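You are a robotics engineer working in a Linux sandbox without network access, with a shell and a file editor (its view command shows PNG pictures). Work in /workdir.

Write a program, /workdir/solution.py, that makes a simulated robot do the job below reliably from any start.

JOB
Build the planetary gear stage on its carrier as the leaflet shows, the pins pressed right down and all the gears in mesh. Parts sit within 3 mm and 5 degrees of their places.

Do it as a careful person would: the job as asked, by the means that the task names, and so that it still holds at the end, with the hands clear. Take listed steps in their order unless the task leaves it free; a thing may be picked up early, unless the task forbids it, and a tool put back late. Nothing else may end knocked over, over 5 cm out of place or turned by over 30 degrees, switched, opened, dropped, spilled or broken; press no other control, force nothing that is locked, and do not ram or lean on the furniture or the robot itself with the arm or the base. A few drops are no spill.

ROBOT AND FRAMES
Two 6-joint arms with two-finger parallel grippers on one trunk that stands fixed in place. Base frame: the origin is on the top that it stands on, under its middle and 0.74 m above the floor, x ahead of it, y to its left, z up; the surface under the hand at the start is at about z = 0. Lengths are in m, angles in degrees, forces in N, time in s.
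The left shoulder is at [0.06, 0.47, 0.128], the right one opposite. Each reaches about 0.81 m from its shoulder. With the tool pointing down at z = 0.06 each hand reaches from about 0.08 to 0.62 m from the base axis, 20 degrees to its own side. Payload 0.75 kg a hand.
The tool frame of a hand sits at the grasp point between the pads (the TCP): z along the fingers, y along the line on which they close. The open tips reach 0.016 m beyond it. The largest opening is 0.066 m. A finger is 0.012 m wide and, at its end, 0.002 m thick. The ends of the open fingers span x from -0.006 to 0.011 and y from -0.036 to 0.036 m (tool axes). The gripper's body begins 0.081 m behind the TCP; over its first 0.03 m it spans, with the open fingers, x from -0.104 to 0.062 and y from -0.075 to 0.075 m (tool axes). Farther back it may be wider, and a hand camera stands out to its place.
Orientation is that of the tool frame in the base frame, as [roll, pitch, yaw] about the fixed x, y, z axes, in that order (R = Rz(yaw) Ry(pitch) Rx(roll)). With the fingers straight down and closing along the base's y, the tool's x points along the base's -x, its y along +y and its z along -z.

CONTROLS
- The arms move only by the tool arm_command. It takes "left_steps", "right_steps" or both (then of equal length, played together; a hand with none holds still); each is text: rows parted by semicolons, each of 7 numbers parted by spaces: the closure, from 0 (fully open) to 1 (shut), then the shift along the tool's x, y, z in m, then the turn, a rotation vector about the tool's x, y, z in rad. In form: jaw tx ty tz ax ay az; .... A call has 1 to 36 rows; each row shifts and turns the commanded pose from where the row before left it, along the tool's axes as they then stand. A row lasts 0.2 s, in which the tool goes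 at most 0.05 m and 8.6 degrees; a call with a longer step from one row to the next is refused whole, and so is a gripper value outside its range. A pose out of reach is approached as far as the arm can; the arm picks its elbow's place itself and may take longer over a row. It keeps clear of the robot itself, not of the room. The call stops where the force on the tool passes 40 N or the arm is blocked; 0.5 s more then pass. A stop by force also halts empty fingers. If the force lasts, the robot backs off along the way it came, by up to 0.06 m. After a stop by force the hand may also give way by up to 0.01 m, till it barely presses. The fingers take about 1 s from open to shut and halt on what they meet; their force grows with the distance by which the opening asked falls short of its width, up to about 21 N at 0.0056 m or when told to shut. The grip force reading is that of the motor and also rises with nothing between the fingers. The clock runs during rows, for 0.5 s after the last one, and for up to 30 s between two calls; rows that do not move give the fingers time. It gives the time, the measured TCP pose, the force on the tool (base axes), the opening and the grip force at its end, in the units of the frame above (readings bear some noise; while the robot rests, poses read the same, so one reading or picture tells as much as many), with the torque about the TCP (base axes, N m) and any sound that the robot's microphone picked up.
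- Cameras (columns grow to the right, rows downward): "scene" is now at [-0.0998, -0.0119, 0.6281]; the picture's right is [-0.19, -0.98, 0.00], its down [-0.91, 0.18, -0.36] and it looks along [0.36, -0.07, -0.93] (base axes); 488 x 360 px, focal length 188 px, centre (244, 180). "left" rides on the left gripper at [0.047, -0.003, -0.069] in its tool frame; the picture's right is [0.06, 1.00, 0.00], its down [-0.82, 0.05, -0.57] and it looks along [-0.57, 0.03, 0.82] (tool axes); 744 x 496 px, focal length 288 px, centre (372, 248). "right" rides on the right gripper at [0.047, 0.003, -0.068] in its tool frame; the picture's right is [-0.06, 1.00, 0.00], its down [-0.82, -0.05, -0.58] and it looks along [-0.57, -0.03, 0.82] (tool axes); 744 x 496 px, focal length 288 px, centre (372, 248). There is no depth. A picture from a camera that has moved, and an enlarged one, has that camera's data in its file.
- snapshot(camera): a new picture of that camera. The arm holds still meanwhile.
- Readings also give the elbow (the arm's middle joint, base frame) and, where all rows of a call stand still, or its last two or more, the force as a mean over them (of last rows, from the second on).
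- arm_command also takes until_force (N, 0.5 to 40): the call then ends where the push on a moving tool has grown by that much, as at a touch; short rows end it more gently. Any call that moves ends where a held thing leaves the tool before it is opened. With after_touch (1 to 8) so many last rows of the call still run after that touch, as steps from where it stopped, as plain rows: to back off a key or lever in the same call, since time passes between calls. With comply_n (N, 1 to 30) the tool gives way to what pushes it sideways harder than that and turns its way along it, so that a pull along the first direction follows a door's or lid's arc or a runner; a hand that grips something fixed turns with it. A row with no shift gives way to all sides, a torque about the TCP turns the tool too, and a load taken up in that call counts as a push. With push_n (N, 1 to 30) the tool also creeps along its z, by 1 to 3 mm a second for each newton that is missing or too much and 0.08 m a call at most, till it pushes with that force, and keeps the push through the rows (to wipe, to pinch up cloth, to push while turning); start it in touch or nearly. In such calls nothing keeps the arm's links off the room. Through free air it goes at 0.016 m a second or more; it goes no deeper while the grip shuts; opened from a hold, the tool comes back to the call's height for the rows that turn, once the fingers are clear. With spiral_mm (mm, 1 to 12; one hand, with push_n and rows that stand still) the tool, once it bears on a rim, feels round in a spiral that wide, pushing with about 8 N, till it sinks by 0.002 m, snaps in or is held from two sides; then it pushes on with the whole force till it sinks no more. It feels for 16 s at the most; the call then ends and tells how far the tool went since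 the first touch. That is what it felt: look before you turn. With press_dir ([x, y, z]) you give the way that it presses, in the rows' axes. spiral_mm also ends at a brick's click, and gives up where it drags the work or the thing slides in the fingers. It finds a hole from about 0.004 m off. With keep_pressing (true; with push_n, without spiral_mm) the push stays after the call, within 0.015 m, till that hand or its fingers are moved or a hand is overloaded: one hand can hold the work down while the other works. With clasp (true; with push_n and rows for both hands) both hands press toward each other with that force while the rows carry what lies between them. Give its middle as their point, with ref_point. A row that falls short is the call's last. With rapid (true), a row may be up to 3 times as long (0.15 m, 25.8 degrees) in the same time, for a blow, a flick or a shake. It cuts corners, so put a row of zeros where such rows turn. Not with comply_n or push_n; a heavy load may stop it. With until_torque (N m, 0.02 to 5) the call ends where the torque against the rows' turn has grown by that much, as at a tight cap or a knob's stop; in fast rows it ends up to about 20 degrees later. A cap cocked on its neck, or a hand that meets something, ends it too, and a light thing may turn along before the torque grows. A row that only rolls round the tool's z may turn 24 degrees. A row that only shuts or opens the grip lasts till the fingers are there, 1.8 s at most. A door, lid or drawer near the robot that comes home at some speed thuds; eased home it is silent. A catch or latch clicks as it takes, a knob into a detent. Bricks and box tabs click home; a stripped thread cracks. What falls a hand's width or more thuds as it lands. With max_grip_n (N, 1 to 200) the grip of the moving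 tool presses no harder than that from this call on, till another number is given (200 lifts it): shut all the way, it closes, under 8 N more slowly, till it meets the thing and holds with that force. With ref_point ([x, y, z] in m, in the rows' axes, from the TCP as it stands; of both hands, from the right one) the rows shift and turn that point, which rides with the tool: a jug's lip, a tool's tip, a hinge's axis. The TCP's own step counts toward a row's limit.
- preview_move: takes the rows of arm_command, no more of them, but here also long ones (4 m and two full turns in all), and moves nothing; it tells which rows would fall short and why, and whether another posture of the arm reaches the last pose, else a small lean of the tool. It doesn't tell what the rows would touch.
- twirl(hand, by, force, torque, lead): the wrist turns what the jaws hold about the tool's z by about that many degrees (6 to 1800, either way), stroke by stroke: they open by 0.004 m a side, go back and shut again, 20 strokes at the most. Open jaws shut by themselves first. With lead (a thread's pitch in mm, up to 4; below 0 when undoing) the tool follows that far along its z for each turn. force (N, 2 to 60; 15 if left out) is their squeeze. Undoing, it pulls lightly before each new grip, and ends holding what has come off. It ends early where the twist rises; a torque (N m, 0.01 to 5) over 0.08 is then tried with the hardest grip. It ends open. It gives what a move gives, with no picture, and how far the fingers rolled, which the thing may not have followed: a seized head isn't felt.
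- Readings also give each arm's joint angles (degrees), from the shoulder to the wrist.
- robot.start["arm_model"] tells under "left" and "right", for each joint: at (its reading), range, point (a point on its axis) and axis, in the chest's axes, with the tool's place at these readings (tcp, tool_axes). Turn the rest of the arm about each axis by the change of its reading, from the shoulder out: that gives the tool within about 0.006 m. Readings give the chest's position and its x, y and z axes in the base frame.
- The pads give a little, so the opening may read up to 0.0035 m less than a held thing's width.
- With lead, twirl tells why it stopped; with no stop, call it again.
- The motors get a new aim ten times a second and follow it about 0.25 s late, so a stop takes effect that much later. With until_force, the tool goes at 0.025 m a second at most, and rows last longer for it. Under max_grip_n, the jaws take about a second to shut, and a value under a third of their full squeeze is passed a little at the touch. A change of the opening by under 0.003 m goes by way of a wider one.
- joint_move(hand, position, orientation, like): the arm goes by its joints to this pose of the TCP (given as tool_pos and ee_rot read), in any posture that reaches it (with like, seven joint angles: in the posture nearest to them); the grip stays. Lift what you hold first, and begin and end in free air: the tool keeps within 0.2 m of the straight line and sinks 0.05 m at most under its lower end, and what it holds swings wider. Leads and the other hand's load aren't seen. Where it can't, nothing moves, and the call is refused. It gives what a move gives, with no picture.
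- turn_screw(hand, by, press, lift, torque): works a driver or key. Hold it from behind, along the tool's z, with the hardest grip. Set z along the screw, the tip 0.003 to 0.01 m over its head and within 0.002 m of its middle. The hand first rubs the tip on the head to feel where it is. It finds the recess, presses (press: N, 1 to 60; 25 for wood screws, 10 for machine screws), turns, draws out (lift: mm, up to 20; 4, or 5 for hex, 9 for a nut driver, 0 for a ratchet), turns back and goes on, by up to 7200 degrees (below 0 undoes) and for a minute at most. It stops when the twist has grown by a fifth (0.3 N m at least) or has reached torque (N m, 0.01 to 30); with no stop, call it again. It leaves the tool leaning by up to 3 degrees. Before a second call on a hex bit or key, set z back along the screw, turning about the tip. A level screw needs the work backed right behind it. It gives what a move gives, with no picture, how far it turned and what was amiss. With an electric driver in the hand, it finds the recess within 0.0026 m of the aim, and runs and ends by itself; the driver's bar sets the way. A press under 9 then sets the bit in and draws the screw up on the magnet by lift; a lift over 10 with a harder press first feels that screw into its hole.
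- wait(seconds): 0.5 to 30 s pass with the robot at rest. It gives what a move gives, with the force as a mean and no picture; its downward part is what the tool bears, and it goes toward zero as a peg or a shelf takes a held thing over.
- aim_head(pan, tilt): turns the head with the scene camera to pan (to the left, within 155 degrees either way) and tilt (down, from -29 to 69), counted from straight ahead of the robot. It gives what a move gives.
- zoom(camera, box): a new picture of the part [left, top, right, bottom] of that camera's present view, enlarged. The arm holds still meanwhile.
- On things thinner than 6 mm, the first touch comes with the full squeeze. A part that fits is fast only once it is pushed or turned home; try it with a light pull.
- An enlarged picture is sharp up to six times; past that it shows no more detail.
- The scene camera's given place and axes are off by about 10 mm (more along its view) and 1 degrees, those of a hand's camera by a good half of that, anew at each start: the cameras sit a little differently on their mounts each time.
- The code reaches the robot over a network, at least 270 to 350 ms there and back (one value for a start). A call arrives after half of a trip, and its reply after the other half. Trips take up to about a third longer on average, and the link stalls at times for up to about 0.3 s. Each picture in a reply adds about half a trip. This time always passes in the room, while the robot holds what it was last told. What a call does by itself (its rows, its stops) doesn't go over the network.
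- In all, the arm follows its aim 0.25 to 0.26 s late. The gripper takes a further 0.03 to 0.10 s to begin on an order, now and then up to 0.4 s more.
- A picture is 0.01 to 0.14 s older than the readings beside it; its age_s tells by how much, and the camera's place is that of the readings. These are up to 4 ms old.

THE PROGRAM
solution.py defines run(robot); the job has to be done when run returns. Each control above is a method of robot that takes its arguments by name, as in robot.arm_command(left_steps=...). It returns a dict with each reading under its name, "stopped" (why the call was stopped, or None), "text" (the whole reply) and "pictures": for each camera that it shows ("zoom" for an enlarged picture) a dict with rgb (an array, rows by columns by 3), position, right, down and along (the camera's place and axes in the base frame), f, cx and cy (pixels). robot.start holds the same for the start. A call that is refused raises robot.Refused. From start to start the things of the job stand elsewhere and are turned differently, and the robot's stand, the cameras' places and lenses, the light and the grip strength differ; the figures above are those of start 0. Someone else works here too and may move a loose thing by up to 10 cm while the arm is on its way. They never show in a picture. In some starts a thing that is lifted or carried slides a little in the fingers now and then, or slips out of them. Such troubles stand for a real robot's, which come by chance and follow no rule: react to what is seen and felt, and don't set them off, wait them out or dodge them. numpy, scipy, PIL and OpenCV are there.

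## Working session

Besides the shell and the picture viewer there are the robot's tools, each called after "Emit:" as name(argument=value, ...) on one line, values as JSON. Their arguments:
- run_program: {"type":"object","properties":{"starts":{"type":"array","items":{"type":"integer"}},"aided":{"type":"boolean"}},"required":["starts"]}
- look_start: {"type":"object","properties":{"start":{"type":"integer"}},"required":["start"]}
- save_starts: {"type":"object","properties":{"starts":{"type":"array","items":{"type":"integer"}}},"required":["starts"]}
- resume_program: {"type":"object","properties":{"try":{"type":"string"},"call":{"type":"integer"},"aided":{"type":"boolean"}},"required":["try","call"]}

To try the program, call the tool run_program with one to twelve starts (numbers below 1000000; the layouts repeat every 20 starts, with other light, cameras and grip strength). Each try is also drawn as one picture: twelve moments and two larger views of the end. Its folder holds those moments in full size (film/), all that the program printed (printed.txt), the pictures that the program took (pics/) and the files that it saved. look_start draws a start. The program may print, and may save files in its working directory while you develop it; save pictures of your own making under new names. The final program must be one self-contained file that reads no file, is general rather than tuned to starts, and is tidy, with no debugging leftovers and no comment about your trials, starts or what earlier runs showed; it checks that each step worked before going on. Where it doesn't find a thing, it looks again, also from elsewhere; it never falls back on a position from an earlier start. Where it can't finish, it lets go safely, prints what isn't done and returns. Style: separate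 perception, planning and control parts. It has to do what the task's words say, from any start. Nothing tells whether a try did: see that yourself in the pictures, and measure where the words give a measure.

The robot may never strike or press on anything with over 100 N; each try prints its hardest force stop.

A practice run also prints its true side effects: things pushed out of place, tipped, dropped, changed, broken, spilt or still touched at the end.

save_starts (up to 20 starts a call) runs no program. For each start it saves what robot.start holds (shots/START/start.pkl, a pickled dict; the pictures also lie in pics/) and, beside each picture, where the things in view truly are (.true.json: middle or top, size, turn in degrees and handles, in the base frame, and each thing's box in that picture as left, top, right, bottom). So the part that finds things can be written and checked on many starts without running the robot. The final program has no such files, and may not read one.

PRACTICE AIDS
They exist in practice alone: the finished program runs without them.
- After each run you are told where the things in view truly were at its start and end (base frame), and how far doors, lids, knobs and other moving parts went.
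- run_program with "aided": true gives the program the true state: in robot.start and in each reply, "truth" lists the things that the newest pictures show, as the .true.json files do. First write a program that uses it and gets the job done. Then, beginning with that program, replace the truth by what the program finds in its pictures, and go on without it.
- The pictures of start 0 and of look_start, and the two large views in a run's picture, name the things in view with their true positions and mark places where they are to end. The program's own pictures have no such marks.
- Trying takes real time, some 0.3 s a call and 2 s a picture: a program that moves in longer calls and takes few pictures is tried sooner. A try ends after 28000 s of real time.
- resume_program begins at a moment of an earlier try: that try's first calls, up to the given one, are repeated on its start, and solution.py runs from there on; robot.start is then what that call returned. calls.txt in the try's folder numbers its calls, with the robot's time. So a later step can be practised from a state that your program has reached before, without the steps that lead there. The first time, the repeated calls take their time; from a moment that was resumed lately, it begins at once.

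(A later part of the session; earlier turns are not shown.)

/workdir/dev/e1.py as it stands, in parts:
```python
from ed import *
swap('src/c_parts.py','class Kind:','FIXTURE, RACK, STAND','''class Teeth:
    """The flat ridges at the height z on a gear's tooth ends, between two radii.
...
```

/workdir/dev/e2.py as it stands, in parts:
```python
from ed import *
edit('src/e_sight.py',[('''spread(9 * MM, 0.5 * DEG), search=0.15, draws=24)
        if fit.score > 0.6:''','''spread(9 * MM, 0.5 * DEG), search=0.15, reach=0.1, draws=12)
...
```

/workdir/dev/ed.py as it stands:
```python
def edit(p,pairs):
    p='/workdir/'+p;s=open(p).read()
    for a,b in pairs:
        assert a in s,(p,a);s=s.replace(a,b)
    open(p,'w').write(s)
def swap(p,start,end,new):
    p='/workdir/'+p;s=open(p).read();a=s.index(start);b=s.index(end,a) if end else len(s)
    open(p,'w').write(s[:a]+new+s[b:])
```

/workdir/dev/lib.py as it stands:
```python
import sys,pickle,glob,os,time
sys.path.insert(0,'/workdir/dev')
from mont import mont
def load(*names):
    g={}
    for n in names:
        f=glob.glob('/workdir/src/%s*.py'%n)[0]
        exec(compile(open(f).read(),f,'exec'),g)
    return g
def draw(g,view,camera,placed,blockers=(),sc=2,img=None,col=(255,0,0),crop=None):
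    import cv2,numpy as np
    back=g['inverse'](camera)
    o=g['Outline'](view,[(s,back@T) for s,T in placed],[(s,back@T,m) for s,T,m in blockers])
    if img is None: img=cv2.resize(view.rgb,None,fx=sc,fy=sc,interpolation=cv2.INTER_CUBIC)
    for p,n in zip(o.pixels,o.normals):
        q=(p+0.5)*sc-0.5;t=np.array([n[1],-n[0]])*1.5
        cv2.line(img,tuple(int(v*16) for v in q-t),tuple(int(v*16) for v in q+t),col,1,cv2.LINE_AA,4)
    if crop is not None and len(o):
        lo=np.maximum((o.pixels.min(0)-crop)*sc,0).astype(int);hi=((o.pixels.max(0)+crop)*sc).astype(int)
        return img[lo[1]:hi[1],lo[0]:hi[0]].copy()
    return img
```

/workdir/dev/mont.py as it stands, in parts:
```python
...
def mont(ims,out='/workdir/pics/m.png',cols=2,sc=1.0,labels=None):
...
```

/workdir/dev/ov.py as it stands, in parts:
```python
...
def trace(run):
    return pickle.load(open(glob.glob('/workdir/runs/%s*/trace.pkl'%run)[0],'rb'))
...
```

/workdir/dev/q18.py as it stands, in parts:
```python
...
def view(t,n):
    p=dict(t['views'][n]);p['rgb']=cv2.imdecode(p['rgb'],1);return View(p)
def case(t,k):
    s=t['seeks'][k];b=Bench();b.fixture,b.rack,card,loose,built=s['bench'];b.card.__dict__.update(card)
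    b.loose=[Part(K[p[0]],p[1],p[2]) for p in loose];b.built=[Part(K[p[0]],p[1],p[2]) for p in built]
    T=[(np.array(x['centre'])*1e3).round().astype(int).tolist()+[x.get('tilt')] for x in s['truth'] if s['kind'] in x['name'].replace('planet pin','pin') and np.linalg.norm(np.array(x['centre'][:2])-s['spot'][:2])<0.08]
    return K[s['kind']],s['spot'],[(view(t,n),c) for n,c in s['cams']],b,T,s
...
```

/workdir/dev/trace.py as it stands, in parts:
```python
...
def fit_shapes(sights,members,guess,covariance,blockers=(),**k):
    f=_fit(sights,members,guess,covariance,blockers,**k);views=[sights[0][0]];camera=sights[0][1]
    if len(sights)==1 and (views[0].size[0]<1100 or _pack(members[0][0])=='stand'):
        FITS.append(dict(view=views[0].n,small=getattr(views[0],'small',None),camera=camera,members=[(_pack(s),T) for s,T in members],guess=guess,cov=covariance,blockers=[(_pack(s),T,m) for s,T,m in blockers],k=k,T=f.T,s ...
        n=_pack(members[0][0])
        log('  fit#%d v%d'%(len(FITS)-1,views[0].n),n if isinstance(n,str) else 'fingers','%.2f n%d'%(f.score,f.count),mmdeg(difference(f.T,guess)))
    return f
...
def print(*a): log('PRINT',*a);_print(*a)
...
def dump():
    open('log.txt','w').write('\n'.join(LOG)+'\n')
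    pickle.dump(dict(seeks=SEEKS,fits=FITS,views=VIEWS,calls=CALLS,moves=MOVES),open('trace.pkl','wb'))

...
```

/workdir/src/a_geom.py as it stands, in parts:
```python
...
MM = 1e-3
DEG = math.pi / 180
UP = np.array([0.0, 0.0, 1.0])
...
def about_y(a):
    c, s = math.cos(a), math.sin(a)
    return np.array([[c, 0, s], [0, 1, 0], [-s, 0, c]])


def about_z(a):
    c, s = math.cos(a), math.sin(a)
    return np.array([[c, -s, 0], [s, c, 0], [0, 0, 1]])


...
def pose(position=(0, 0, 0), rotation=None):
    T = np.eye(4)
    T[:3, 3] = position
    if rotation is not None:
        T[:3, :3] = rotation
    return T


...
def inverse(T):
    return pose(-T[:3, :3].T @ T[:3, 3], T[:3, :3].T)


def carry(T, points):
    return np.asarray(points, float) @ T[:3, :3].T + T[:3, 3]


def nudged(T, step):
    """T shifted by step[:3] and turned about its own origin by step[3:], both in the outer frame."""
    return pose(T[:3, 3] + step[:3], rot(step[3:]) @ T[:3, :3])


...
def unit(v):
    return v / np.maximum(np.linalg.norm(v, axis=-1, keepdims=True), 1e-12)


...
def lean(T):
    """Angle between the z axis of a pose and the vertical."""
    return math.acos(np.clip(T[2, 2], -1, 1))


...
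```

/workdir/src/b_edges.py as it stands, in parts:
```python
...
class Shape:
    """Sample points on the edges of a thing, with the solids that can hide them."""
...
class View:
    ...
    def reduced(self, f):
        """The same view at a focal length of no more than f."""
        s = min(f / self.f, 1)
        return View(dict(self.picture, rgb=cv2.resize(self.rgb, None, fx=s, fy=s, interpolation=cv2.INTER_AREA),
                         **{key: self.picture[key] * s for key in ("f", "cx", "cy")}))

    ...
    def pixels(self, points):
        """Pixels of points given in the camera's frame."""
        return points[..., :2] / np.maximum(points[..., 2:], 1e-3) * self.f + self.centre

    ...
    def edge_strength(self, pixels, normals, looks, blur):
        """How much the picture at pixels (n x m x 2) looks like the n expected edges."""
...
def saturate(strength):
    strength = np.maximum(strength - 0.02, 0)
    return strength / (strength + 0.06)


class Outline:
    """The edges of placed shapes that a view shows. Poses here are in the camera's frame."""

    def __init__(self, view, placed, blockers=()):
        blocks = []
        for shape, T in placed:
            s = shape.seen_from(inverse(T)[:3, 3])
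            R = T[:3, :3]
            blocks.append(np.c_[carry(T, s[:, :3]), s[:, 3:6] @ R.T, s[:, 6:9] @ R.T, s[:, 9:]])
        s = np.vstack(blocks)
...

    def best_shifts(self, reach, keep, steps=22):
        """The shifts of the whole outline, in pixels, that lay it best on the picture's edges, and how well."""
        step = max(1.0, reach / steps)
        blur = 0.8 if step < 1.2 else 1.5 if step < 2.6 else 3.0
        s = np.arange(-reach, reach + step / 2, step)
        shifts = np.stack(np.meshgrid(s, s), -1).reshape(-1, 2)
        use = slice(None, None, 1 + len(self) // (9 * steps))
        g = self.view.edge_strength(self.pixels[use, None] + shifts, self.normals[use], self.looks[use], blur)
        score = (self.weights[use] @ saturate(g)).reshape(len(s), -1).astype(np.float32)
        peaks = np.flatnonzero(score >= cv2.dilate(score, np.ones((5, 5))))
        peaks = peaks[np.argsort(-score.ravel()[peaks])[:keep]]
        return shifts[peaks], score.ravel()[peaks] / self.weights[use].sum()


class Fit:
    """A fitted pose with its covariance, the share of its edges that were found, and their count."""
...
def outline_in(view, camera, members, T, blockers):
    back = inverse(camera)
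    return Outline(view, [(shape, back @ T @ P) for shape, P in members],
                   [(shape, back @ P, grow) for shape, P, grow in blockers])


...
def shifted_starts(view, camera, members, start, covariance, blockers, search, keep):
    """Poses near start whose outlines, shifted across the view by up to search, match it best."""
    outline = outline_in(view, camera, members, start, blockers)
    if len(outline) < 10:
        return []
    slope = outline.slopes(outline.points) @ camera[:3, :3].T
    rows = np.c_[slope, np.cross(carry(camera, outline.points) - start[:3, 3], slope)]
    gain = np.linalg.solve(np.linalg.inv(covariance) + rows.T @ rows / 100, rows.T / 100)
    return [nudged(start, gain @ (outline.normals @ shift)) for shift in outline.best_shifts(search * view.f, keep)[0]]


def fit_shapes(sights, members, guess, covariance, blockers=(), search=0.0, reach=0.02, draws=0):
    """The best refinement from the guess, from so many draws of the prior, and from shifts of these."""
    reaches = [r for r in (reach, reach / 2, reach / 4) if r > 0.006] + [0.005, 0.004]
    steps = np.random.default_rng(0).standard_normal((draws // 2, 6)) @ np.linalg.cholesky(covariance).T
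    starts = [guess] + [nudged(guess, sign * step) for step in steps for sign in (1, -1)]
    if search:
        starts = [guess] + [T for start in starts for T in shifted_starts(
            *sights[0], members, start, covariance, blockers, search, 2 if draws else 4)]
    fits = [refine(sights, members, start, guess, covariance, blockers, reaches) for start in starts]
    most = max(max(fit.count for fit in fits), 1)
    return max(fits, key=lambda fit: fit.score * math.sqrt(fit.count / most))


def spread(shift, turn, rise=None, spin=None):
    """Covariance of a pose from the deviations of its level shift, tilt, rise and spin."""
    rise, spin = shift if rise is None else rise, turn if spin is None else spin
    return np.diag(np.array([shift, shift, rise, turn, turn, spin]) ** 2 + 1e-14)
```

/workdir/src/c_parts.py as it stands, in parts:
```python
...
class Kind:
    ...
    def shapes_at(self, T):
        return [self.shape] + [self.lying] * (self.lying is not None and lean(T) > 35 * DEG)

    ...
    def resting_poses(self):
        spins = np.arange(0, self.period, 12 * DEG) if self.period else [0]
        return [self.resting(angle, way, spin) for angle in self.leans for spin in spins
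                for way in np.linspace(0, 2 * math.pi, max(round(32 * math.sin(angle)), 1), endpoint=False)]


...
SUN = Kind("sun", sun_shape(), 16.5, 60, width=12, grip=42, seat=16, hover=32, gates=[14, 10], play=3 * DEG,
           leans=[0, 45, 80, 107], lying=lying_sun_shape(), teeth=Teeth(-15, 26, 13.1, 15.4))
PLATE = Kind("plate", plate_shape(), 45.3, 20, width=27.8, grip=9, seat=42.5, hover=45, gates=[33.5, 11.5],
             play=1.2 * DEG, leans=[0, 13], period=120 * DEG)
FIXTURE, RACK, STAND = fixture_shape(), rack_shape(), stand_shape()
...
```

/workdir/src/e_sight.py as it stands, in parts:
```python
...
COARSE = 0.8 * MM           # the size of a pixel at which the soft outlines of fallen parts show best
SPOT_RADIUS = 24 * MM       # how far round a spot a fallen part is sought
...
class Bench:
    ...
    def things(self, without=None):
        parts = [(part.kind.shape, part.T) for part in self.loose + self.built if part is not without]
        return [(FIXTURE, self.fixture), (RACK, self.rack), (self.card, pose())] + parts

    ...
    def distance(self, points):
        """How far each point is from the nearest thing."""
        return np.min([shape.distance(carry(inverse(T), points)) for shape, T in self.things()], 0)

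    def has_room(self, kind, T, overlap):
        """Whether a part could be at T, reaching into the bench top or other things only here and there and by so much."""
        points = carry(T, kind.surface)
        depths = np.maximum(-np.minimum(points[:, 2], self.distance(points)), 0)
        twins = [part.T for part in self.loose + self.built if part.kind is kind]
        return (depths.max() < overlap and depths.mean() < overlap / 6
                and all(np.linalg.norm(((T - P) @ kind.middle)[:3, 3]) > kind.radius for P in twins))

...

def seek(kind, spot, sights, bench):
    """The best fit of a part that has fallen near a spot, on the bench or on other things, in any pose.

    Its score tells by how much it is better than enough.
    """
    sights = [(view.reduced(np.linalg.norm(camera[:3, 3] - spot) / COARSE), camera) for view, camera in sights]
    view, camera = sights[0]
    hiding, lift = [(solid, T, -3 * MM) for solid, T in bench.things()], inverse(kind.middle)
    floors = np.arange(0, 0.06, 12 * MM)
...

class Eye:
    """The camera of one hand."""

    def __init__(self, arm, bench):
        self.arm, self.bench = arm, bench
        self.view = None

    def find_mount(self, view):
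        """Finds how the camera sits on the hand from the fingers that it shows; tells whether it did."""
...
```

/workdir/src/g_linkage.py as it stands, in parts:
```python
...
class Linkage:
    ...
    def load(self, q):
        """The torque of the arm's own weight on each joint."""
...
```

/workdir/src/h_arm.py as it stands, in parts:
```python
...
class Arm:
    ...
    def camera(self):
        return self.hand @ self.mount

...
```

```bash
cd /workdir/dev; cat > q19.py <<'EOF'
# best fit from poses near the truth, and what the filters say
from q18 import *
ims=[]
for item in sys.argv[1:]:
    r,k=item.split(':');t=pickle.load(open(f'/workdir/runs/{r}/trace.pkl','rb'));kind,spot,S,b,T,s=case(t,int(k))
    c,tilt=np.array(T[0][:3])*MM,T[0][3]*DEG
    sights=[(v.reduced(np.linalg.norm(cam[:3,3]-spot)/COARSE),cam) for v,cam in S]
    hiding,lift=[(solid,P,-3*MM) for solid,P in b.things()],inverse(kind.middle)
    res=[]
    for way in np.arange(0,360,20)*DEG:
        for spin in (np.arange(0,120,15)*DEG if kind.period else [0]):
            R=about_z(way)@about_y(tilt)@about_z(spin-way);P=pose(c,R)
            if kind.period: P=P@pose((-8.25*MM,0,0))
            for shape in kind.shapes_at(P):
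                f=fit_shapes(sights,[(shape,lift)],P,spread(4*MM,6*DEG,6*MM),hiding,reach=0.04,draws=2)
                res.append((f.score-shape.enough,shape is kind.lying,f))
        if tilt==0: break
    res.sort(key=lambda x:-x[0])
    for sc,ly,f in res[:2]:
        pts=carry(f.T@lift,kind.surface);d=np.maximum(-np.minimum(pts[:,2],b.distance(pts)),0)
        print(item[4:],'%.2f'%sc,ly,'n%d'%f.count,f.T[:3,3]*1e3,'lean %.0f'%(lean(f.T)/DEG),'depth max %.1f mean %.2f'%(d.max()*1e3,d.mean()*1e3),T)
    sc,ly,f=res[0]
    for v,cam in sights: ims.append(cv2.resize(draw(g,v,cam,[(kind.lying if ly else kind.shape,f.T@lift)],hiding,sc=4,crop=12),(300,300)))
mont(ims,'/tmp/m.png',4)
EOF
python3 q19.py 021_start106:7 021_start118:3 021_start100:10 021_start117:1 021_start117:4 021_start103:5
```

```text
start106:7 0.28 False n100 [145.88 -50.87  54.28] lean 29 depth max 1.3 mean 0.01 [[147, -51, 54, 29]]
start106:7 0.27 False n100 [145.91 -50.83  54.17] lean 29 depth max 1.4 mean 0.01 [[147, -51, 54, 29]]
start118:3 -0.07 False n100 [143.46 -46.79  54.16] lean 36 depth max 4.1 mean 0.05 [[145, -45, 52, 39]]
start118:3 -0.08 False n101 [145.76 -47.12  48.7 ] lean 41 depth max 1.8 mean 0.03 [[145, -45, 52, 39]]
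start100:10 0.09 False n101 [164.03 -83.94  53.66] lean 32 depth max 1.0 mean 0.01 [[165, -84, 53, 32]]
start100:10 0.06 False n101 [164.28 -84.19  53.66] lean 33 depth max 0.9 mean 0.01 [[165, -84, 53, 32]]
start117:1 0.18 False n101 [153.51 -56.97  60.2 ] lean 0 depth max 0.0 mean 0.00 [[154, -57, 60, 0]]
start117:4 0.11 False n240 [168.96 -28.95  67.15] lean 45 depth max 0.0 mean 0.00 [[177, -29, 65, 45]]
start117:4 0.09 False n241 [169.1  -29.09  68.28] lean 46 depth max 0.0 mean 0.00 [[177, -29, 65, 45]]
start103:5 0.19 True n27 [ 308.52 -212.8    17.6 ] lean 111 depth max 32.1 mean 16.08 [[311, -213, 14, 107]]
start103:5 0.09 True n36 [ 308.17 -210.89   15.54] lean 105 depth max 28.0 mean 14.00 [[311, -213, 14, 107]]
```

View /tmp/m.png

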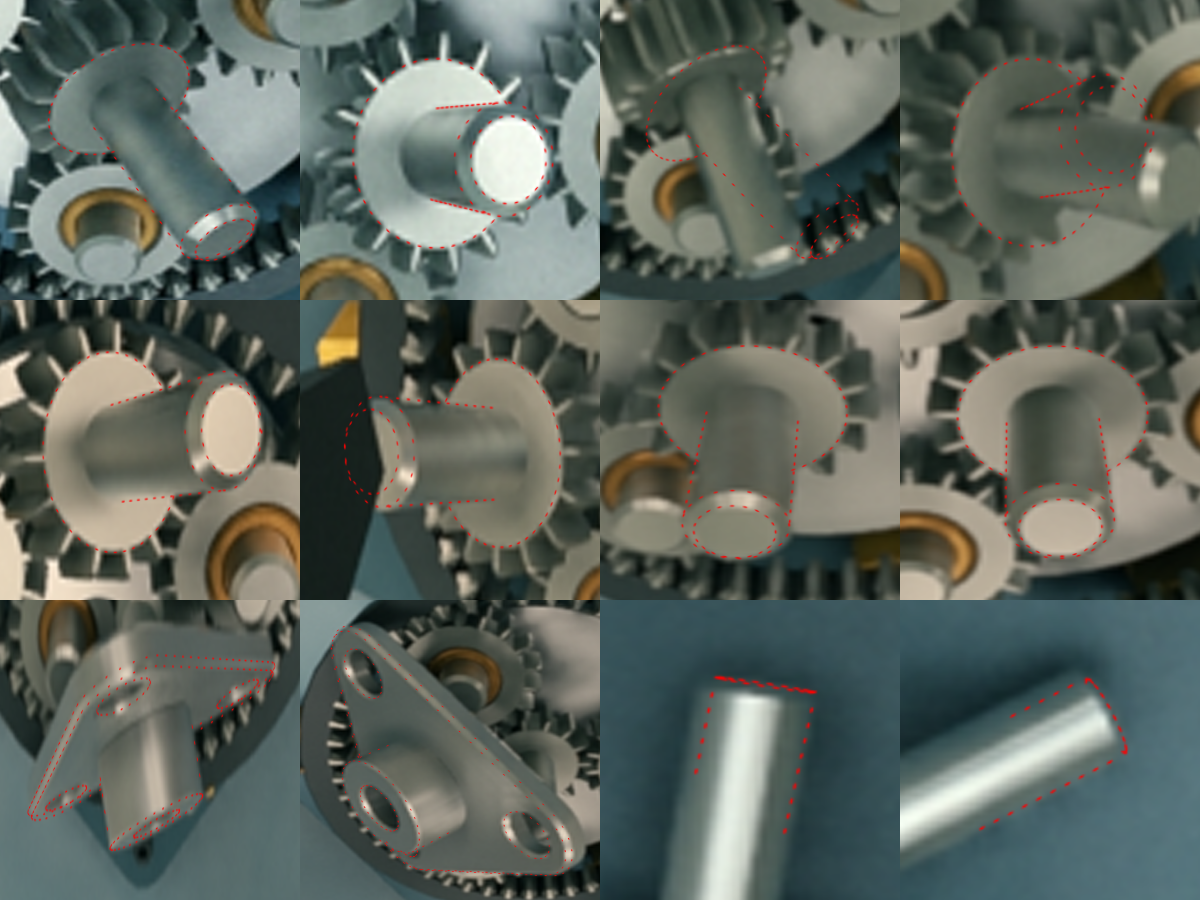

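```bash
cd /workdir; awk '{c=substr($2,2)+0; if(c>=373&&c<=409) print}' runs/021_start103/log.txt | grep -v "stand\|TEXT" | sed 's/array//g; s/  */ /g; s/[()]//g' | cut -c1-170 | head -40; python3 - <<'EOF'
import pickle
t=pickle.load(open('runs/021_start100/trace.pkl','rb'))
last=None
for k,(n,a,r) in enumerate(t['calls']):
    T=r.get('truth')
    if T:
        p=[(x['centre'],x.get('tilt')) for x in T if x['name']=='planet pin' and abs(x['centre'][0]-0.183)<0.004 and abs(x['centre'][1]+0.05)<0.004]
        if p and p!=last: print(k,p);last=p
EOF
grep -E "PRACTICE|step ->" runs/021_start100/log.txt | cut -c1-170 | tail -8
```

```text
 875.0 c373 p108 look_for -> '0.24', [ 295.12, -214.63, 17.21], 'lean 107', ['sun gear shaft', [0.296, -0.215, 0.014], 107, [-0.016, 0.045]]
 875.0 c373 p108 pick 'right', 'sun', [ 322.52, -205.94, 25.78], 'tilt 54'
 890.6 c374 p108 set_fingers -> 32.0 -> 32.0
 895.4 c375 p108 travel -> 'right', [ 0.44, 0.78, 0.02, 0.34, -0.04, -0.14], 'q', [ 78., -0., 141., -72., 57., 113.]
 895.4 c376 p109 fit#354 v85 sun 0.47 n101 [ 2.86 -2.02 -1.01 0.64 -2.42 0.99]
 895.4 c376 p109 fit#355 v85 lying sun 0.36 n85 [-3.59 -3.05 4.1 0.12 -0.39 0.02]
 898.5 c378 p110 fit#356 v86 sun 0.43 n101 [ 4.38 0.12 -5.25 0.21 -1.1 0.95]
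 898.5 c378 p110 fit#357 v86 lying sun 0.36 n78 [-1.46 0.28 -1.68 -0.15 1.14 -1.25]
 900.8 c379 p110 poise -> True, [ 0.21, 0.65, -0. , -0.29, -0.23, -1.41], 'h 0.6', {'tries': 4}
 902.4 c380 p110 set_fingers -> 0.0 -> 9.2
 903.5 c381 p110 STOPPED stopped in row 1 right hand: the held thing left the tool; the commanded pose is now the measured one
 906.5 c383 p110 set_fingers -> 32.0 -> 32.0
 908.8 c384 p110 release -> [ 317.64, -207.03, 29.34], 'lean 106.1'
 908.8 c384 p110 pick TROUBLE the sun wasn't picked up
 908.8 c384 p110 install TROUBLE the sun wasn't picked up
 908.8 c384 p110 PRINT Trying again: the sun wasn't picked up.
 908.8 c384 p110 install 'sun', [149.55, -50.77, 16. ]
 915.3 c385 p110 travel -> 'right', [-1.14, -1.76, 4.19, 0.22, -0.11, 0.08], 'q', [ 77., -9., 80., 2., 110., 0.]
 923.3 c394 p117 survey -> ['plate', [221.0, 342.0]]
 923.3 c394 p117 strange_spots -> [[0.303, -0.203]]
 923.3 c394 p117 look_for 'sun', [ 303.25, -202.6 , 0. ], False
 933.5 c395 p117 set_fingers -> 66.0 -> 66.1
 941.5 c396 p117 travel -> 'right', [-2.64, 3.81, 2.41, 0.38, -0.22, -0.09], 'q', [ 42., -1., 111., 2., 71., -49.]
 948.6 c398 p118 travel -> 'right', [ 0.15, 0.57, 1.01, 0.08, -0.34, -0.1 ], 'q', [ 51., -1., 111., 2., 71., 50.]
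 948.6 c399 p119 look_for -> '0.19', [ 296.73, -203.25, 17.46], 'lean 108', ['sun gear shaft', [0.298, -0.203, 0.014], 107, [-0.015, 0.043]]
 948.6 c399 p119 pick 'right', 'sun', [ 322.38, -190.68, 26.62], 'tilt 61'
 962.1 c400 p119 set_fingers -> 32.0 -> 32.0
 966.8 c401 p119 travel -> 'right', [-1.52, 0.86, 1.85, 0.49, 0.35, 0.05], 'q', [ 73., -5., 141., -69., 47., 100.]
 966.8 c402 p120 fit#359 v91 sun 0.41 n101 [ 2.76 -1.67 -1.12 0.79 -1.62 0.02]
 966.8 c402 p120 fit#360 v91 lying sun 0.40 n87 [-3.52 -3.31 2.97 0.16 -0.33 0.03]
 969.9 c404 p121 fit#361 v92 sun 0.44 n101 [ 5.01 0.7 -4.42 0.03 -0.07 0.03]
 969.9 c404 p121 fit#362 v92 lying sun 0.32 n84 [-1.34 0.07 0.54 -0.1 0.4 -0.53]
 972.1 c405 p121 poise -> True, [-0.56, -0.07, 0. , -0.17, 0.19, 0.14], 'h -0.1', {'tries': 4}
 973.8 c406 p121 set_fingers -> 0.0 -> 0.0
 976.6 c408 p121 set_fingers -> 32.0 -> 32.0
 978.9 c409 p121 release -> [ 317.47, -195.96, 30.46], 'lean 107.7'
 978.9 c409 p121 pick TROUBLE the sun wasn't picked up
 978.9 c409 p121 install TROUBLE the sun wasn't picked up
 978.9 c409 p121 PRINT Trying again: the sun wasn't picked up.
 978.9 c409 p121 install 'sun', [149.55, -50.77, 16. ]
25 [([0.183, -0.048, 0.064], 0)]
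27 [([0.182, -0.05, 0.053], 0)]
28 [([0.183, -0.05, 0.051], 1)]
30 [([0.183, -0.051, 0.044], 1)]
31 [([0.182, -0.052, 0.042], 5)]
32 [([0.183, -0.051, 0.036], 3)]
33 [([0.183, -0.051, 0.034], 3)]
121 [([0.183, -0.05, 0.034], 1)]
122 [([0.183, -0.05, 0.034], 0)]
201 [([0.183, -0.05, 0.034], 1)]
537 [([0.184, -0.051, 0.034], 3)]
538 [([0.183, -0.049, 0.036], 4)]
539 [([0.183, -0.05, 0.036], 2)]
644 [([0.183, -0.05, 0.036], 1)]
 601.3 c276 p77 step -> ('TRUTH', array([132.87, -21.44,  28.  ]), [('planet gear', [0.133, -0.022, 0.035], 0, [0.028, 0.042])])
 649.9 c299 p83 step -> ('TRUTH', array([132.81, -78.6 ,  28.  ]), [('planet gear', [0.134, -0.079, 0.035], 0, [0.028, 0.042])])
 678.3 c309 p85 PRACTICE DROP ring 0.46
1038.0 c450 p131 step -> ('TRUTH', array([149.34, -50.03,  28.  ]), [('ring gear', [0.151, -0.05, 0.035], 0, [0.028, 0.042])])
1066.9 c460 p133 PRACTICE DROP sun 0.82
1565.8 c597 p184 step -> ('TRUTH', array([149.34, -50.03,  16.  ]), [('sun gear shaft', [0.15, -0.05, 0.046], 0, [0.016, 0.076])])
1594.1 c608 p186 PRACTICE DROP plate 0.55
1690.0 c651 p199 step -> ('TRUTH', array([149.34, -50.03,  42.5 ]), [('carrier plate', [0.158, -0.05, 0.053], 0, [0.043, 0.063])])
```

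```bash
cd /workdir/dev; cat > q20.py <<'EOF'
# collects the recorded looks in which the sought part is truly in view, as a benchmark
from q18 import *
C=[]
for r in sorted(glob.glob('/workdir/runs/019_*')+glob.glob('/workdir/runs/02[1-9]_*')):
    if not os.path.exists(r+'/trace.pkl'): continue
    t=pickle.load(open(r+'/trace.pkl','rb'));seen={}
    for k,s in enumerate(t['seeks']):
        if not s['truth']: continue
        known=[p[1] for p in s['bench'][3]+s['bench'][4] if p[0]==s['kind']]
        T=[x for x in s['truth'] if s['kind'] in x['name'].replace('planet pin','pin') and np.abs(np.array(x['centre'][:2])-s['spot'][:2]).max()<(0.06 if s['wide'] else 0.024)
           and all(np.linalg.norm(np.array(x['centre'][:2])-P[:2,3])>0.008 for P in known)]
        key=(s['kind'],tuple(np.round(np.array(T[0]['centre'])*200)) if T else None)
        seen[key]=seen.get(key,0)+1
        if seen[key]>(4 if T else 1): continue
        C.append(dict(name='%s:%d'%(r.split('/')[-1].replace('start',''),k),s=dict(s,truth=T),views={n:t['views'][n] for n,_ in s['cams']}))
pickle.dump(C,open('/tmp/seeks.pkl','wb'))
from collections import Counter
print(len(C),Counter((c['s']['kind'],bool(c['s']['truth'])) for c in C))
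EOF
python3 q20.py
cat > q21.py <<'EOF'
# benchmark of seek: q21.py kinds [half]
from q18 import *
cv2.setNumThreads(1)
C=[c for c in pickle.load(open('/tmp/seeks.pkl','rb')) if c['s']['kind'] in sys.argv[1].split(',')]
if len(sys.argv)>2: C=C[int(sys.argv[2])::2]
for c in C:
    kind,spot,S,b,T,s=case(dict(seeks=[c['s']],views=c['views']),0);t0=time.time();best=Fit(None,score=-1)
    if T and T[0][0]>290: b.card=Shape()
    steps=sorted(itertools.product((-1,0,1),(-1,0,1),[0]),key=np.linalg.norm)[:9 if s['wide'] else 1]
    if T: steps=sorted(steps,key=lambda st:np.abs(spot+1.8*SPOT_RADIUS*np.array(st)-np.array(T[0][:3])*MM)[:2].max())[:1]
    else: steps=steps[:2]
    for step in steps:
        f=seek(kind,spot+1.8*SPOT_RADIUS*np.array(step),S,b);best=f if f.score>best.score else best
    m=None if best.T is None else (best.T@kind.middle)[:3,3]*1e3
    ok=bool(T) and m is not None and np.linalg.norm(m-T[0][:3])<(13 if kind is PLATE else 6)
    print('%-12s %-6s was %5.2f now %5.2f'%(c['name'],kind.name,s['score'],best.score),('ok  ' if best.score>0 else 'weak') if ok else 'MISS' if T else 'FALSE' if best.score>0 else 'none',T[:1],'' if m is None or not ok else (m-T[0][:3]).round(),'%.0fs'%(time.time()-t0),flush=True)
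EOF
export OMP_NUM_THREADS=1 OPENBLAS_NUM_THREADS=1; (python3 q21.py sun,plate 0 > /tmp/b0.txt &  python3 q21.py sun,plate 1 > /tmp/b1.txt; wait); cat /tmp/b0.txt /tmp/b1.txt | sort
```

```text
63 Counter({('sun', True): 22, ('pin', True): 12, ('bush', True): 8, ('ring', True): 6, ('ring', False): 4, ('plate', True): 4, ('sun', False): 3, ('pin', False): 2, ('planet', True): 2})
021_100:10   sun    was -0.03 now -0.13 MISS [[165, -84, 53, 32]]  11s
021_100:11   sun    was -0.03 now -0.13 MISS [[165, -84, 53, 32]]  11s
021_100:12   sun    was -0.06 now -0.08 MISS [[165, -84, 53, 32]]  11s
021_100:13   sun    was -0.03 now -0.10 MISS [[165, -84, 53, 32]]  12s
021_103:11   sun    was -0.16 now  0.16 ok   [[311, -213, 14, 107]] [-2.  0.  4.] 5s
021_103:3    sun    was  0.24 now  0.24 ok   [[296, -215, 14, 107]] [-1.  0.  3.] 6s
021_103:4    sun    was  0.19 now  0.19 ok   [[298, -203, 14, 107]] [-1. -0.  3.] 6s
021_103:5    sun    was -0.13 now  0.15 ok   [[311, -213, 14, 107]] [-2. -0.  4.] 6s
021_103:6    sun    was -0.04 now -0.04 none []  21s
021_103:7    sun    was -0.16 now  0.16 ok   [[311, -213, 14, 107]] [-2.  0.  4.] 6s
021_103:9    sun    was -0.08 now  0.14 ok   [[311, -213, 14, 107]] [-2.  0.  4.] 6s
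021_106:5    sun    was -0.17 now -0.17 none []  6s
021_106:6    sun    was -0.09 now -0.15 MISS [[147, -51, 54, 29]]  10s
021_106:7    sun    was -0.05 now -0.09 MISS [[147, -51, 54, 29]]  10s
021_106:8    sun    was -0.06 now -0.09 MISS [[147, -51, 54, 29]]  10s
021_106:9    sun    was -0.04 now -0.10 MISS [[147, -51, 54, 29]]  10s
021_115:5    sun    was  0.21 now  0.21 ok   [[334, -284, 14, 107]] [ 0. -1.  2.] 6s
021_117:1    sun    was -0.08 now -0.13 MISS [[154, -57, 60, 0]]  10s
021_117:2    sun    was -0.08 now -0.12 MISS [[154, -57, 60, 0]]  10s
021_117:3    sun    was  0.13 now  0.13 ok   [[154, -57, 60, 0]] [-1.  0.  0.] 10s
021_117:4    plate  was -0.08 now -0.16 MISS [[177, -29, 65, 45]]  6s
021_117:5    plate  was -0.10 now -0.10 MISS [[177, -29, 65, 45]]  6s
021_117:6    plate  was -0.08 now -0.17 weak [[177, -29, 65, 45]] [  7.   2. -11.] 6s
021_117:7    plate  was -0.09 now -0.16 MISS [[177, -29, 65, 45]]  6s
021_118:1    sun    was -0.15 now -0.15 none []  10s
021_118:2    sun    was -0.09 now -0.12 MISS [[145, -45, 52, 39]]  10s
021_118:3    sun    was -0.05 now -0.05 MISS [[145, -45, 52, 39]]  10s
021_118:4    sun    was -0.08 now -0.10 MISS [[145, -45, 52, 39]]  10s
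021_118:5    sun    was -0.03 now -0.07 MISS [[145, -45, 52, 39]]  11s
```

```bash
cd /workdir/dev; cp -r ../src /tmp/src_v1; cat > /tmp/e.py <<'EOF'
from ed import *
edit('src/b_edges.py',[('''    def best_shifts(self, reach, keep, steps=22):
''','''    def match(self, turns, shifts, blur):
        """How well the outline lies on the picture's edges after each of some rigid motions."""
        use = slice(None, None, 1 + len(self) // 100)
        moved = np.moveaxis(self.points[use] @ np.swapaxes(turns, -1, -2) + shifts[:, None], 0, 1)
        g = self.view.edge_strength(self.view.pixels(moved), self.normals[use], self.looks[use], blur)
        return self.weights[use] @ saturate(g) / self.weights[use].sum()

    def best_shifts(self, reach, keep, steps=22):
'''),
('''        peaks = np.flatnonzero(score >= cv2.dilate(score, np.ones((5, 5))))
        peaks = peaks[np.argsort(-score.ravel()[peaks])[:keep]]
        return shifts[peaks], score.ravel()[peaks] / self.weights[use].sum()
''','''        return shifts[peaks_of(score, keep)]
'''),
('''        score = (self.weights[use] @ saturate(g)).reshape(len(s), -1).astype(np.float32)
        return shifts[peaks_of(score, keep)]
''','''        return shifts[highest_peaks(self.weights[use] @ saturate(g), keep)]
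'''),
("that lay it best on the picture's edges, and how well.","that lay it best on the picture's edges."),
("def best_shifts(self, reach, keep, steps=22):","def best_shifts(self, reach, keep):"),
("max(1.0, reach / steps)","max(1.0, reach / 22)"),
("len(self) // (9 * steps))","len(self) // 198)"),
("outline.best_shifts(search * view.f, keep)[0]]","outline.best_shifts(search * view.f, keep)]"),
('''class Outline:
''','''def highest_peaks(scores, keep):
    """The indices of the highest peaks among the scores of a square grid."""
    grid = scores.reshape(math.isqrt(len(scores)), -1).astype(np.float32)
    peaks = np.flatnonzero(grid >= cv2.dilate(grid, np.ones((5, 5))))
    return peaks[np.argsort(-scores[peaks])[:keep]]


class Outline:
'''),
('''def fit_shapes(''','''def shake(sights, members, T, blockers):
    """The pose near T that matches the sights best among ever closer random ones, and how well it does."""
    rng = np.random.default_rng(0)
    outlines = [(outline_in(view, camera, members, T, blockers), inverse(camera)) for view, camera in sights]
    if min(len(outline) for outline, _ in outlines) < 30:
        return T, 0.0
    along = unit(T[:3, 3] - sights[0][1][:3, 3])
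    best = np.zeros(6)
    for size, blur in ((1, 1.5), (0.6, 1.5), (0.3, 0.8)):
        steps = rng.standard_normal((250, 6)) * np.repeat([1.2 * MM, 4 * DEG], 3)
        steps[:, :3] += np.outer(rng.standard_normal(250), 4 * MM * along)
        steps = np.vstack([best, best + size * steps])
        turns = Rotation.from_rotvec(steps[:, 3:]).as_matrix()
        scores = 0
        for outline, back in outlines:
            seen, middle = back[:3, :3] @ turns @ back[:3, :3].T, carry(back, T[:3, 3])
            scores += outline.match(seen, middle - seen @ middle + steps[:, :3] @ back[:3, :3].T, blur)
        best = steps[scores.argmax()]
    return nudged(T, best), scores.max() / len(sights)


def fit_shapes('''),
])
swap('src/e_sight.py','def seek(','class Eye:','''def proposals(kind, spot, view, camera, bench):
    """Rough poses of a fallen part's middle near a spot, each with the shape it would show; the likeliest first."""
    lift, back = inverse(kind.middle), inverse(camera)
    span = np.linspace(-SPOT_RADIUS, SPOT_RADIUS, 25)
    shifts = np.array([(x, y, 0) for x in span for y in span])
    floors = np.arange(0, 0.06, 12 * MM)
    gaps = bench.distance(spot + np.outer(floors - 4 * MM, UP))
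    floors = floors[gaps * (floors > 0) < max(0.7 * kind.radius, 20 * MM)]
    found = []
    for T in (pose(spot + UP * z) @ resting for resting in kind.resting_poses() for z in floors):
        for shape in kind.shapes_at(T):
            outline = outline_in(view, camera, [(shape, lift)], T, ())
            if len(outline) > 30:
                scores = outline.match(np.eye(3), shifts @ back[:3, :3].T, 1.5)
                found += [(scores[k], shape, pose(shifts[k]) @ T) for k in highest_peaks(scores, 2)]
    for shape in (kind.shape, kind.lying):
        ranked = (T for _, its, T in sorted(found, key=lambda guess: -guess[0]) if its is shape)
        for T in itertools.islice((T for T in ranked if bench.has_room(kind, T @ lift, 9 * MM)), 80):
            yield shape, T


def seek(kind, spot, sights, bench):
    """The best fit of a part that has fallen near a spot, on the bench or on other things, in any pose.

    Its score tells by how much it is better than enough.
    """
    sights = [(view.reduced(np.linalg.norm(camera[:3, 3] - spot) / COARSE), camera) for view, camera in sights]
    hiding, lift = [(solid, T, -3 * MM) for solid, T in bench.things()], inverse(kind.middle)
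    guesses = [(shape, *shake(sights, [(shape, lift)], T, hiding)) for shape, T in proposals(kind, spot, *sights[0], bench)]
    best = Fit(None, score=-1)
    for shape, T, _ in sorted(guesses, key=lambda guess: guess[0].enough - guess[2])[:12]:
        fit = fit_shapes(sights, [(shape, lift)], T, spread(4 * MM, 6 * DEG, 6 * MM), hiding, reach=0.02, draws=2)
        if fit.score - shape.enough > best.score and fit.count > 45 and bench.has_room(kind, fit.T @ lift, 4 * MM):
            best = Fit(fit.T @ lift, fit.covariance, fit.score - shape.enough, fit.count)
    return best


''')
edit('src/c_parts.py',[("leans=[0, 45, 80, 107]","leans=[0, 14, 28, 42, 58, 80, 107]"),("leans=[0, 13]","leans=[0, 14, 30, 46]")])
EOF
PYTHONPATH=. python3 /tmp/e.py; export OMP_NUM_THREADS=1 OPENBLAS_NUM_THREADS=1; (python3 q21.py sun,plate 0 > /tmp/b0.txt &  python3 q21.py sun,plate 1 > /tmp/b1.txt; wait); cat /tmp/b0.txt /tmp/b1.txt | sort
```

```text
021_100:10   sun    was -0.03 now  0.10 ok   [[165, -84, 53, 32]] [-1.  0.  1.] 14s
021_100:11   sun    was -0.03 now  0.17 ok   [[165, -84, 53, 32]] [-1.  0.  1.] 14s
021_100:12   sun    was -0.06 now  0.22 ok   [[165, -84, 53, 32]] [-1.  0. -0.] 14s
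021_100:13   sun    was -0.03 now  0.25 ok   [[165, -84, 53, 32]] [-1.  0.  0.] 13s
021_103:11   sun    was -0.16 now  0.16 ok   [[311, -213, 14, 107]] [-2.  0.  4.] 7s
021_103:3    sun    was  0.24 now  0.24 ok   [[296, -215, 14, 107]] [-1.  0.  4.] 6s
021_103:4    sun    was  0.19 now  0.20 ok   [[298, -203, 14, 107]] [-1. -0.  3.] 6s
021_103:5    sun    was -0.13 now  0.16 ok   [[311, -213, 14, 107]] [-3. -0.  4.] 7s
021_103:6    sun    was -0.04 now  0.03 FALSE []  26s
021_103:7    sun    was -0.16 now  0.17 ok   [[311, -213, 14, 107]] [-2.  0.  4.] 6s
021_103:9    sun    was -0.08 now  0.15 ok   [[311, -213, 14, 107]] [-2.  0.  4.] 6s
021_106:5    sun    was -0.17 now -0.22 none []  6s
021_106:6    sun    was -0.09 now -0.05 weak [[147, -51, 54, 29]] [-1.  0.  3.] 13s
021_106:7    sun    was -0.05 now  0.27 ok   [[147, -51, 54, 29]] [-1.  0.  0.] 12s
021_106:8    sun    was -0.06 now  0.15 ok   [[147, -51, 54, 29]] [-1.  0.  0.] 12s
021_106:9    sun    was -0.04 now -0.03 MISS [[147, -51, 54, 29]]  13s
021_115:5    sun    was  0.21 now  0.21 ok   [[334, -284, 14, 107]] [ 1. -1.  1.] 6s
021_117:1    sun    was -0.08 now -1.00 MISS [[154, -57, 60, 0]]  12s
021_117:2    sun    was -0.08 now  0.20 ok   [[154, -57, 60, 0]] [-0.  0. -0.] 12s
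021_117:3    sun    was  0.13 now  0.13 ok   [[154, -57, 60, 0]] [-1.  0.  0.] 12s
021_117:4    plate  was -0.08 now  0.10 ok   [[177, -29, 65, 45]] [-8. -0.  2.] 23s
021_117:5    plate  was -0.10 now -0.10 MISS [[177, -29, 65, 45]]  29s
021_117:6    plate  was -0.08 now  0.02 MISS [[177, -29, 65, 45]]  24s
021_117:7    plate  was -0.09 now  0.08 ok   [[177, -29, 65, 45]] [-8.  0.  2.] 34s
021_118:1    sun    was -0.15 now -0.08 none []  16s
021_118:2    sun    was -0.09 now -1.00 MISS [[145, -45, 52, 39]]  13s
021_118:3    sun    was -0.05 now -0.08 MISS [[145, -45, 52, 39]]  16s
021_118:4    sun    was -0.08 now -1.00 MISS [[145, -45, 52, 39]]  13s
021_118:5    sun    was -0.03 now -1.00 MISS [[145, -45, 52, 39]]  14s
```

```bash
cd /workdir/dev; cat > q22.py <<'EOF'
from q18 import *
cv2.setNumThreads(1)
ims=[]
for c in [c for c in pickle.load(open('/tmp/seeks.pkl','rb')) if c['name'] in sys.argv[1:]]:
    kind,spot,S,b,T,s=case(dict(seeks=[c['s']],views=c['views']),0)
    steps=sorted(itertools.product((-1,0,1),(-1,0,1),[0]),key=lambda st:np.abs(spot+1.8*SPOT_RADIUS*np.array(st)-np.array(T[0][:3])*MM)[:2].max())
    spot=spot+1.8*SPOT_RADIUS*np.array(steps[0])
    sights=[(v.reduced(np.linalg.norm(cam[:3,3]-spot)/COARSE),cam) for v,cam in S]
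    hiding,lift=[(solid,P,-3*MM) for solid,P in b.things()],inverse(kind.middle)
    G=[(shape,*shake(sights,[(shape,lift)],P,hiding),k) for k,(shape,P) in enumerate(proposals(kind,spot,*sights[0],b))]
    G.sort(key=lambda x:x[0].enough-x[2]);print(c['name'],T)
    near=lambda P:np.linalg.norm(P[:3,3]*1e3-T[0][:3])<(14 if kind is PLATE else 8) and abs(lean(P)/DEG-T[0][3])<12
    shown=0
    for r,(shape,P,sc,k) in enumerate(G):
        if r<3 or near(P) and shown<3:
            shown+=near(P)
            f=fit_shapes(sights,[(shape,lift)],P,spread(4*MM,6*DEG,6*MM),hiding,reach=0.02,draws=2)
            print(' ',r,k,'lying' if shape is kind.lying else 'shape','%.2f'%sc,(P[:3,3]*1e3).round(),'%.0f'%(lean(P)/DEG),'-> %.2f n%d'%(f.score-shape.enough,f.count),b.has_room(kind,f.T@lift,4*MM),'NEAR'*near(P))
    P=pose(np.array(T[0][:3])*MM)
    for v,cam in sights:
        u=v.pixels(carry(inverse(cam),P[:3,3])).astype(int);im=v.rgb[max(u[1]-55,0):u[1]+55,max(u[0]-55,0):u[0]+55];ims.append(cv2.resize(im,(300,300),interpolation=cv2.INTER_CUBIC))
mont(ims,'/tmp/m.png',4)
EOF
export OMP_NUM_THREADS=1 OPENBLAS_NUM_THREADS=1; python3 q22.py 021_118:2 021_118:3 021_118:4 021_118:5 021_117:1 021_106:9
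```

```text
021_106:9 [[147, -51, 54, 29]]Traceback (most recent call last):
  File "/workdir/dev/q22.py", line 18, in <module>
    print(' ',r,k,'lying' if shape is kind.lying else 'shape','%.2f'%sc,(P[:3,3]*1e3).round(),'%.0f'%(lean(P)/DEG),'-> %.2f n%d'%(f.score-shape.enough,f.count),b.has_room(kind,f.T@lift,4*MM),'NEAR'*near(P))
                                                                                                                                                                                               ~~~~~~^~~~~~~~
TypeError: can't multiply sequence by non-int of type 'numpy.bool'
```

View /tmp/m.png

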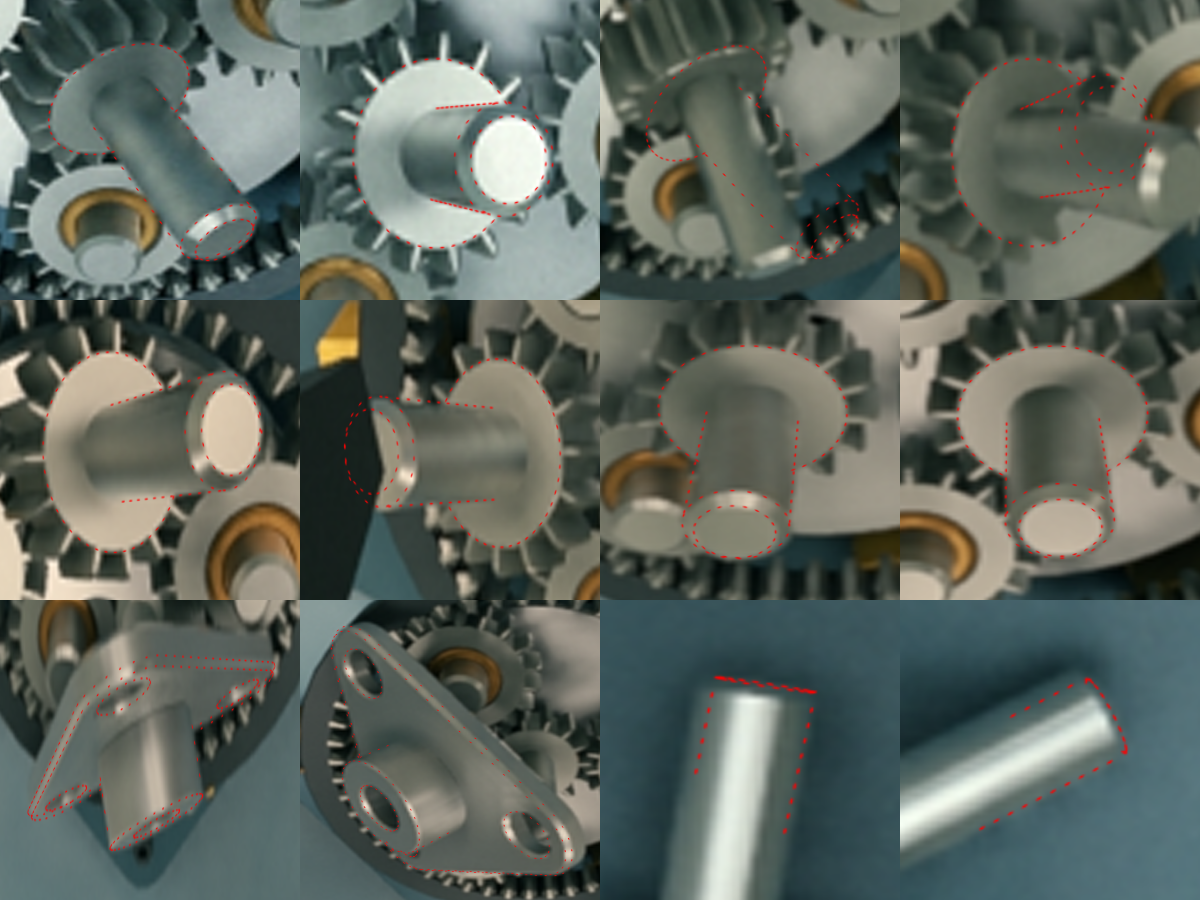

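```bash
cd /workdir/dev; sed -i "s/'NEAR'\*near(P)/'NEAR'*int(near(P))/" q22.py; export OMP_NUM_THREADS=1 OPENBLAS_NUM_THREADS=1; python3 q22.py 021_118:2 021_118:3 021_118:4 021_118:5 021_117:1 021_106:9
```

```text
021_106:9 [[147, -51, 54, 29]]
  0 55 shape 0.62 [173. -60.  48.] 111 -> 0.12 n32 False 
  1 30 shape 0.59 [128. -46.  64.] 112 -> 0.04 n32 False 
  2 10 shape 0.58 [163. -50.  49.] 115 -> -0.13 n31 False 
021_117:1 [[154, -57, 60, 0]]
  0 54 shape 0.66 [134. -37.  49.] 109 -> 0.09 n33 False 
  1 12 shape 0.65 [134. -36.  48.] 110 -> 0.08 n32 False 
  2 48 shape 0.63 [128. -47.  65.] 112 -> 0.01 n30 True 
021_118:2 [[145, -45, 52, 39]]
  0 41 shape 0.61 [173. -37.  56.] 109 -> -0.03 n29 True 
  1 29 shape 0.59 [173. -39.  55.] 105 -> -0.02 n33 True 
  2 72 shape 0.56 [140. -61.  52.] 103 -> 0.02 n36 False 
021_118:3 [[145, -45, 52, 39]]
  0 6 shape 0.64 [149. -55.  73.] 109 -> 0.07 n32 True 
  1 27 shape 0.62 [148. -42.  44.] 106 -> 0.02 n34 False 
  2 13 shape 0.57 [140. -47.  56.] 110 -> 0.10 n29 True 
021_118:4 [[145, -45, 52, 39]]
  0 30 shape 0.65 [142. -49.  62.] 106 -> 0.07 n36 True 
  1 38 shape 0.61 [133. -37.  49.] 109 -> 0.11 n26 False 
  2 34 shape 0.61 [153. -28.  49.] 105 -> 0.07 n37 True 
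  77 146 lying 0.24 [141. -48.  51.] 44 -> -0.11 n84 True NEAR
021_118:5 [[145, -45, 52, 39]]
  0 45 shape 0.61 [130. -27.  57.] 105 -> 0.09 n34 True 
  1 46 shape 0.57 [173. -25.  43.] 109 -> -0.04 n20 False 
  2 2 shape 0.57 [172. -31.  37.] 113 -> -0.12 n33 False 
```

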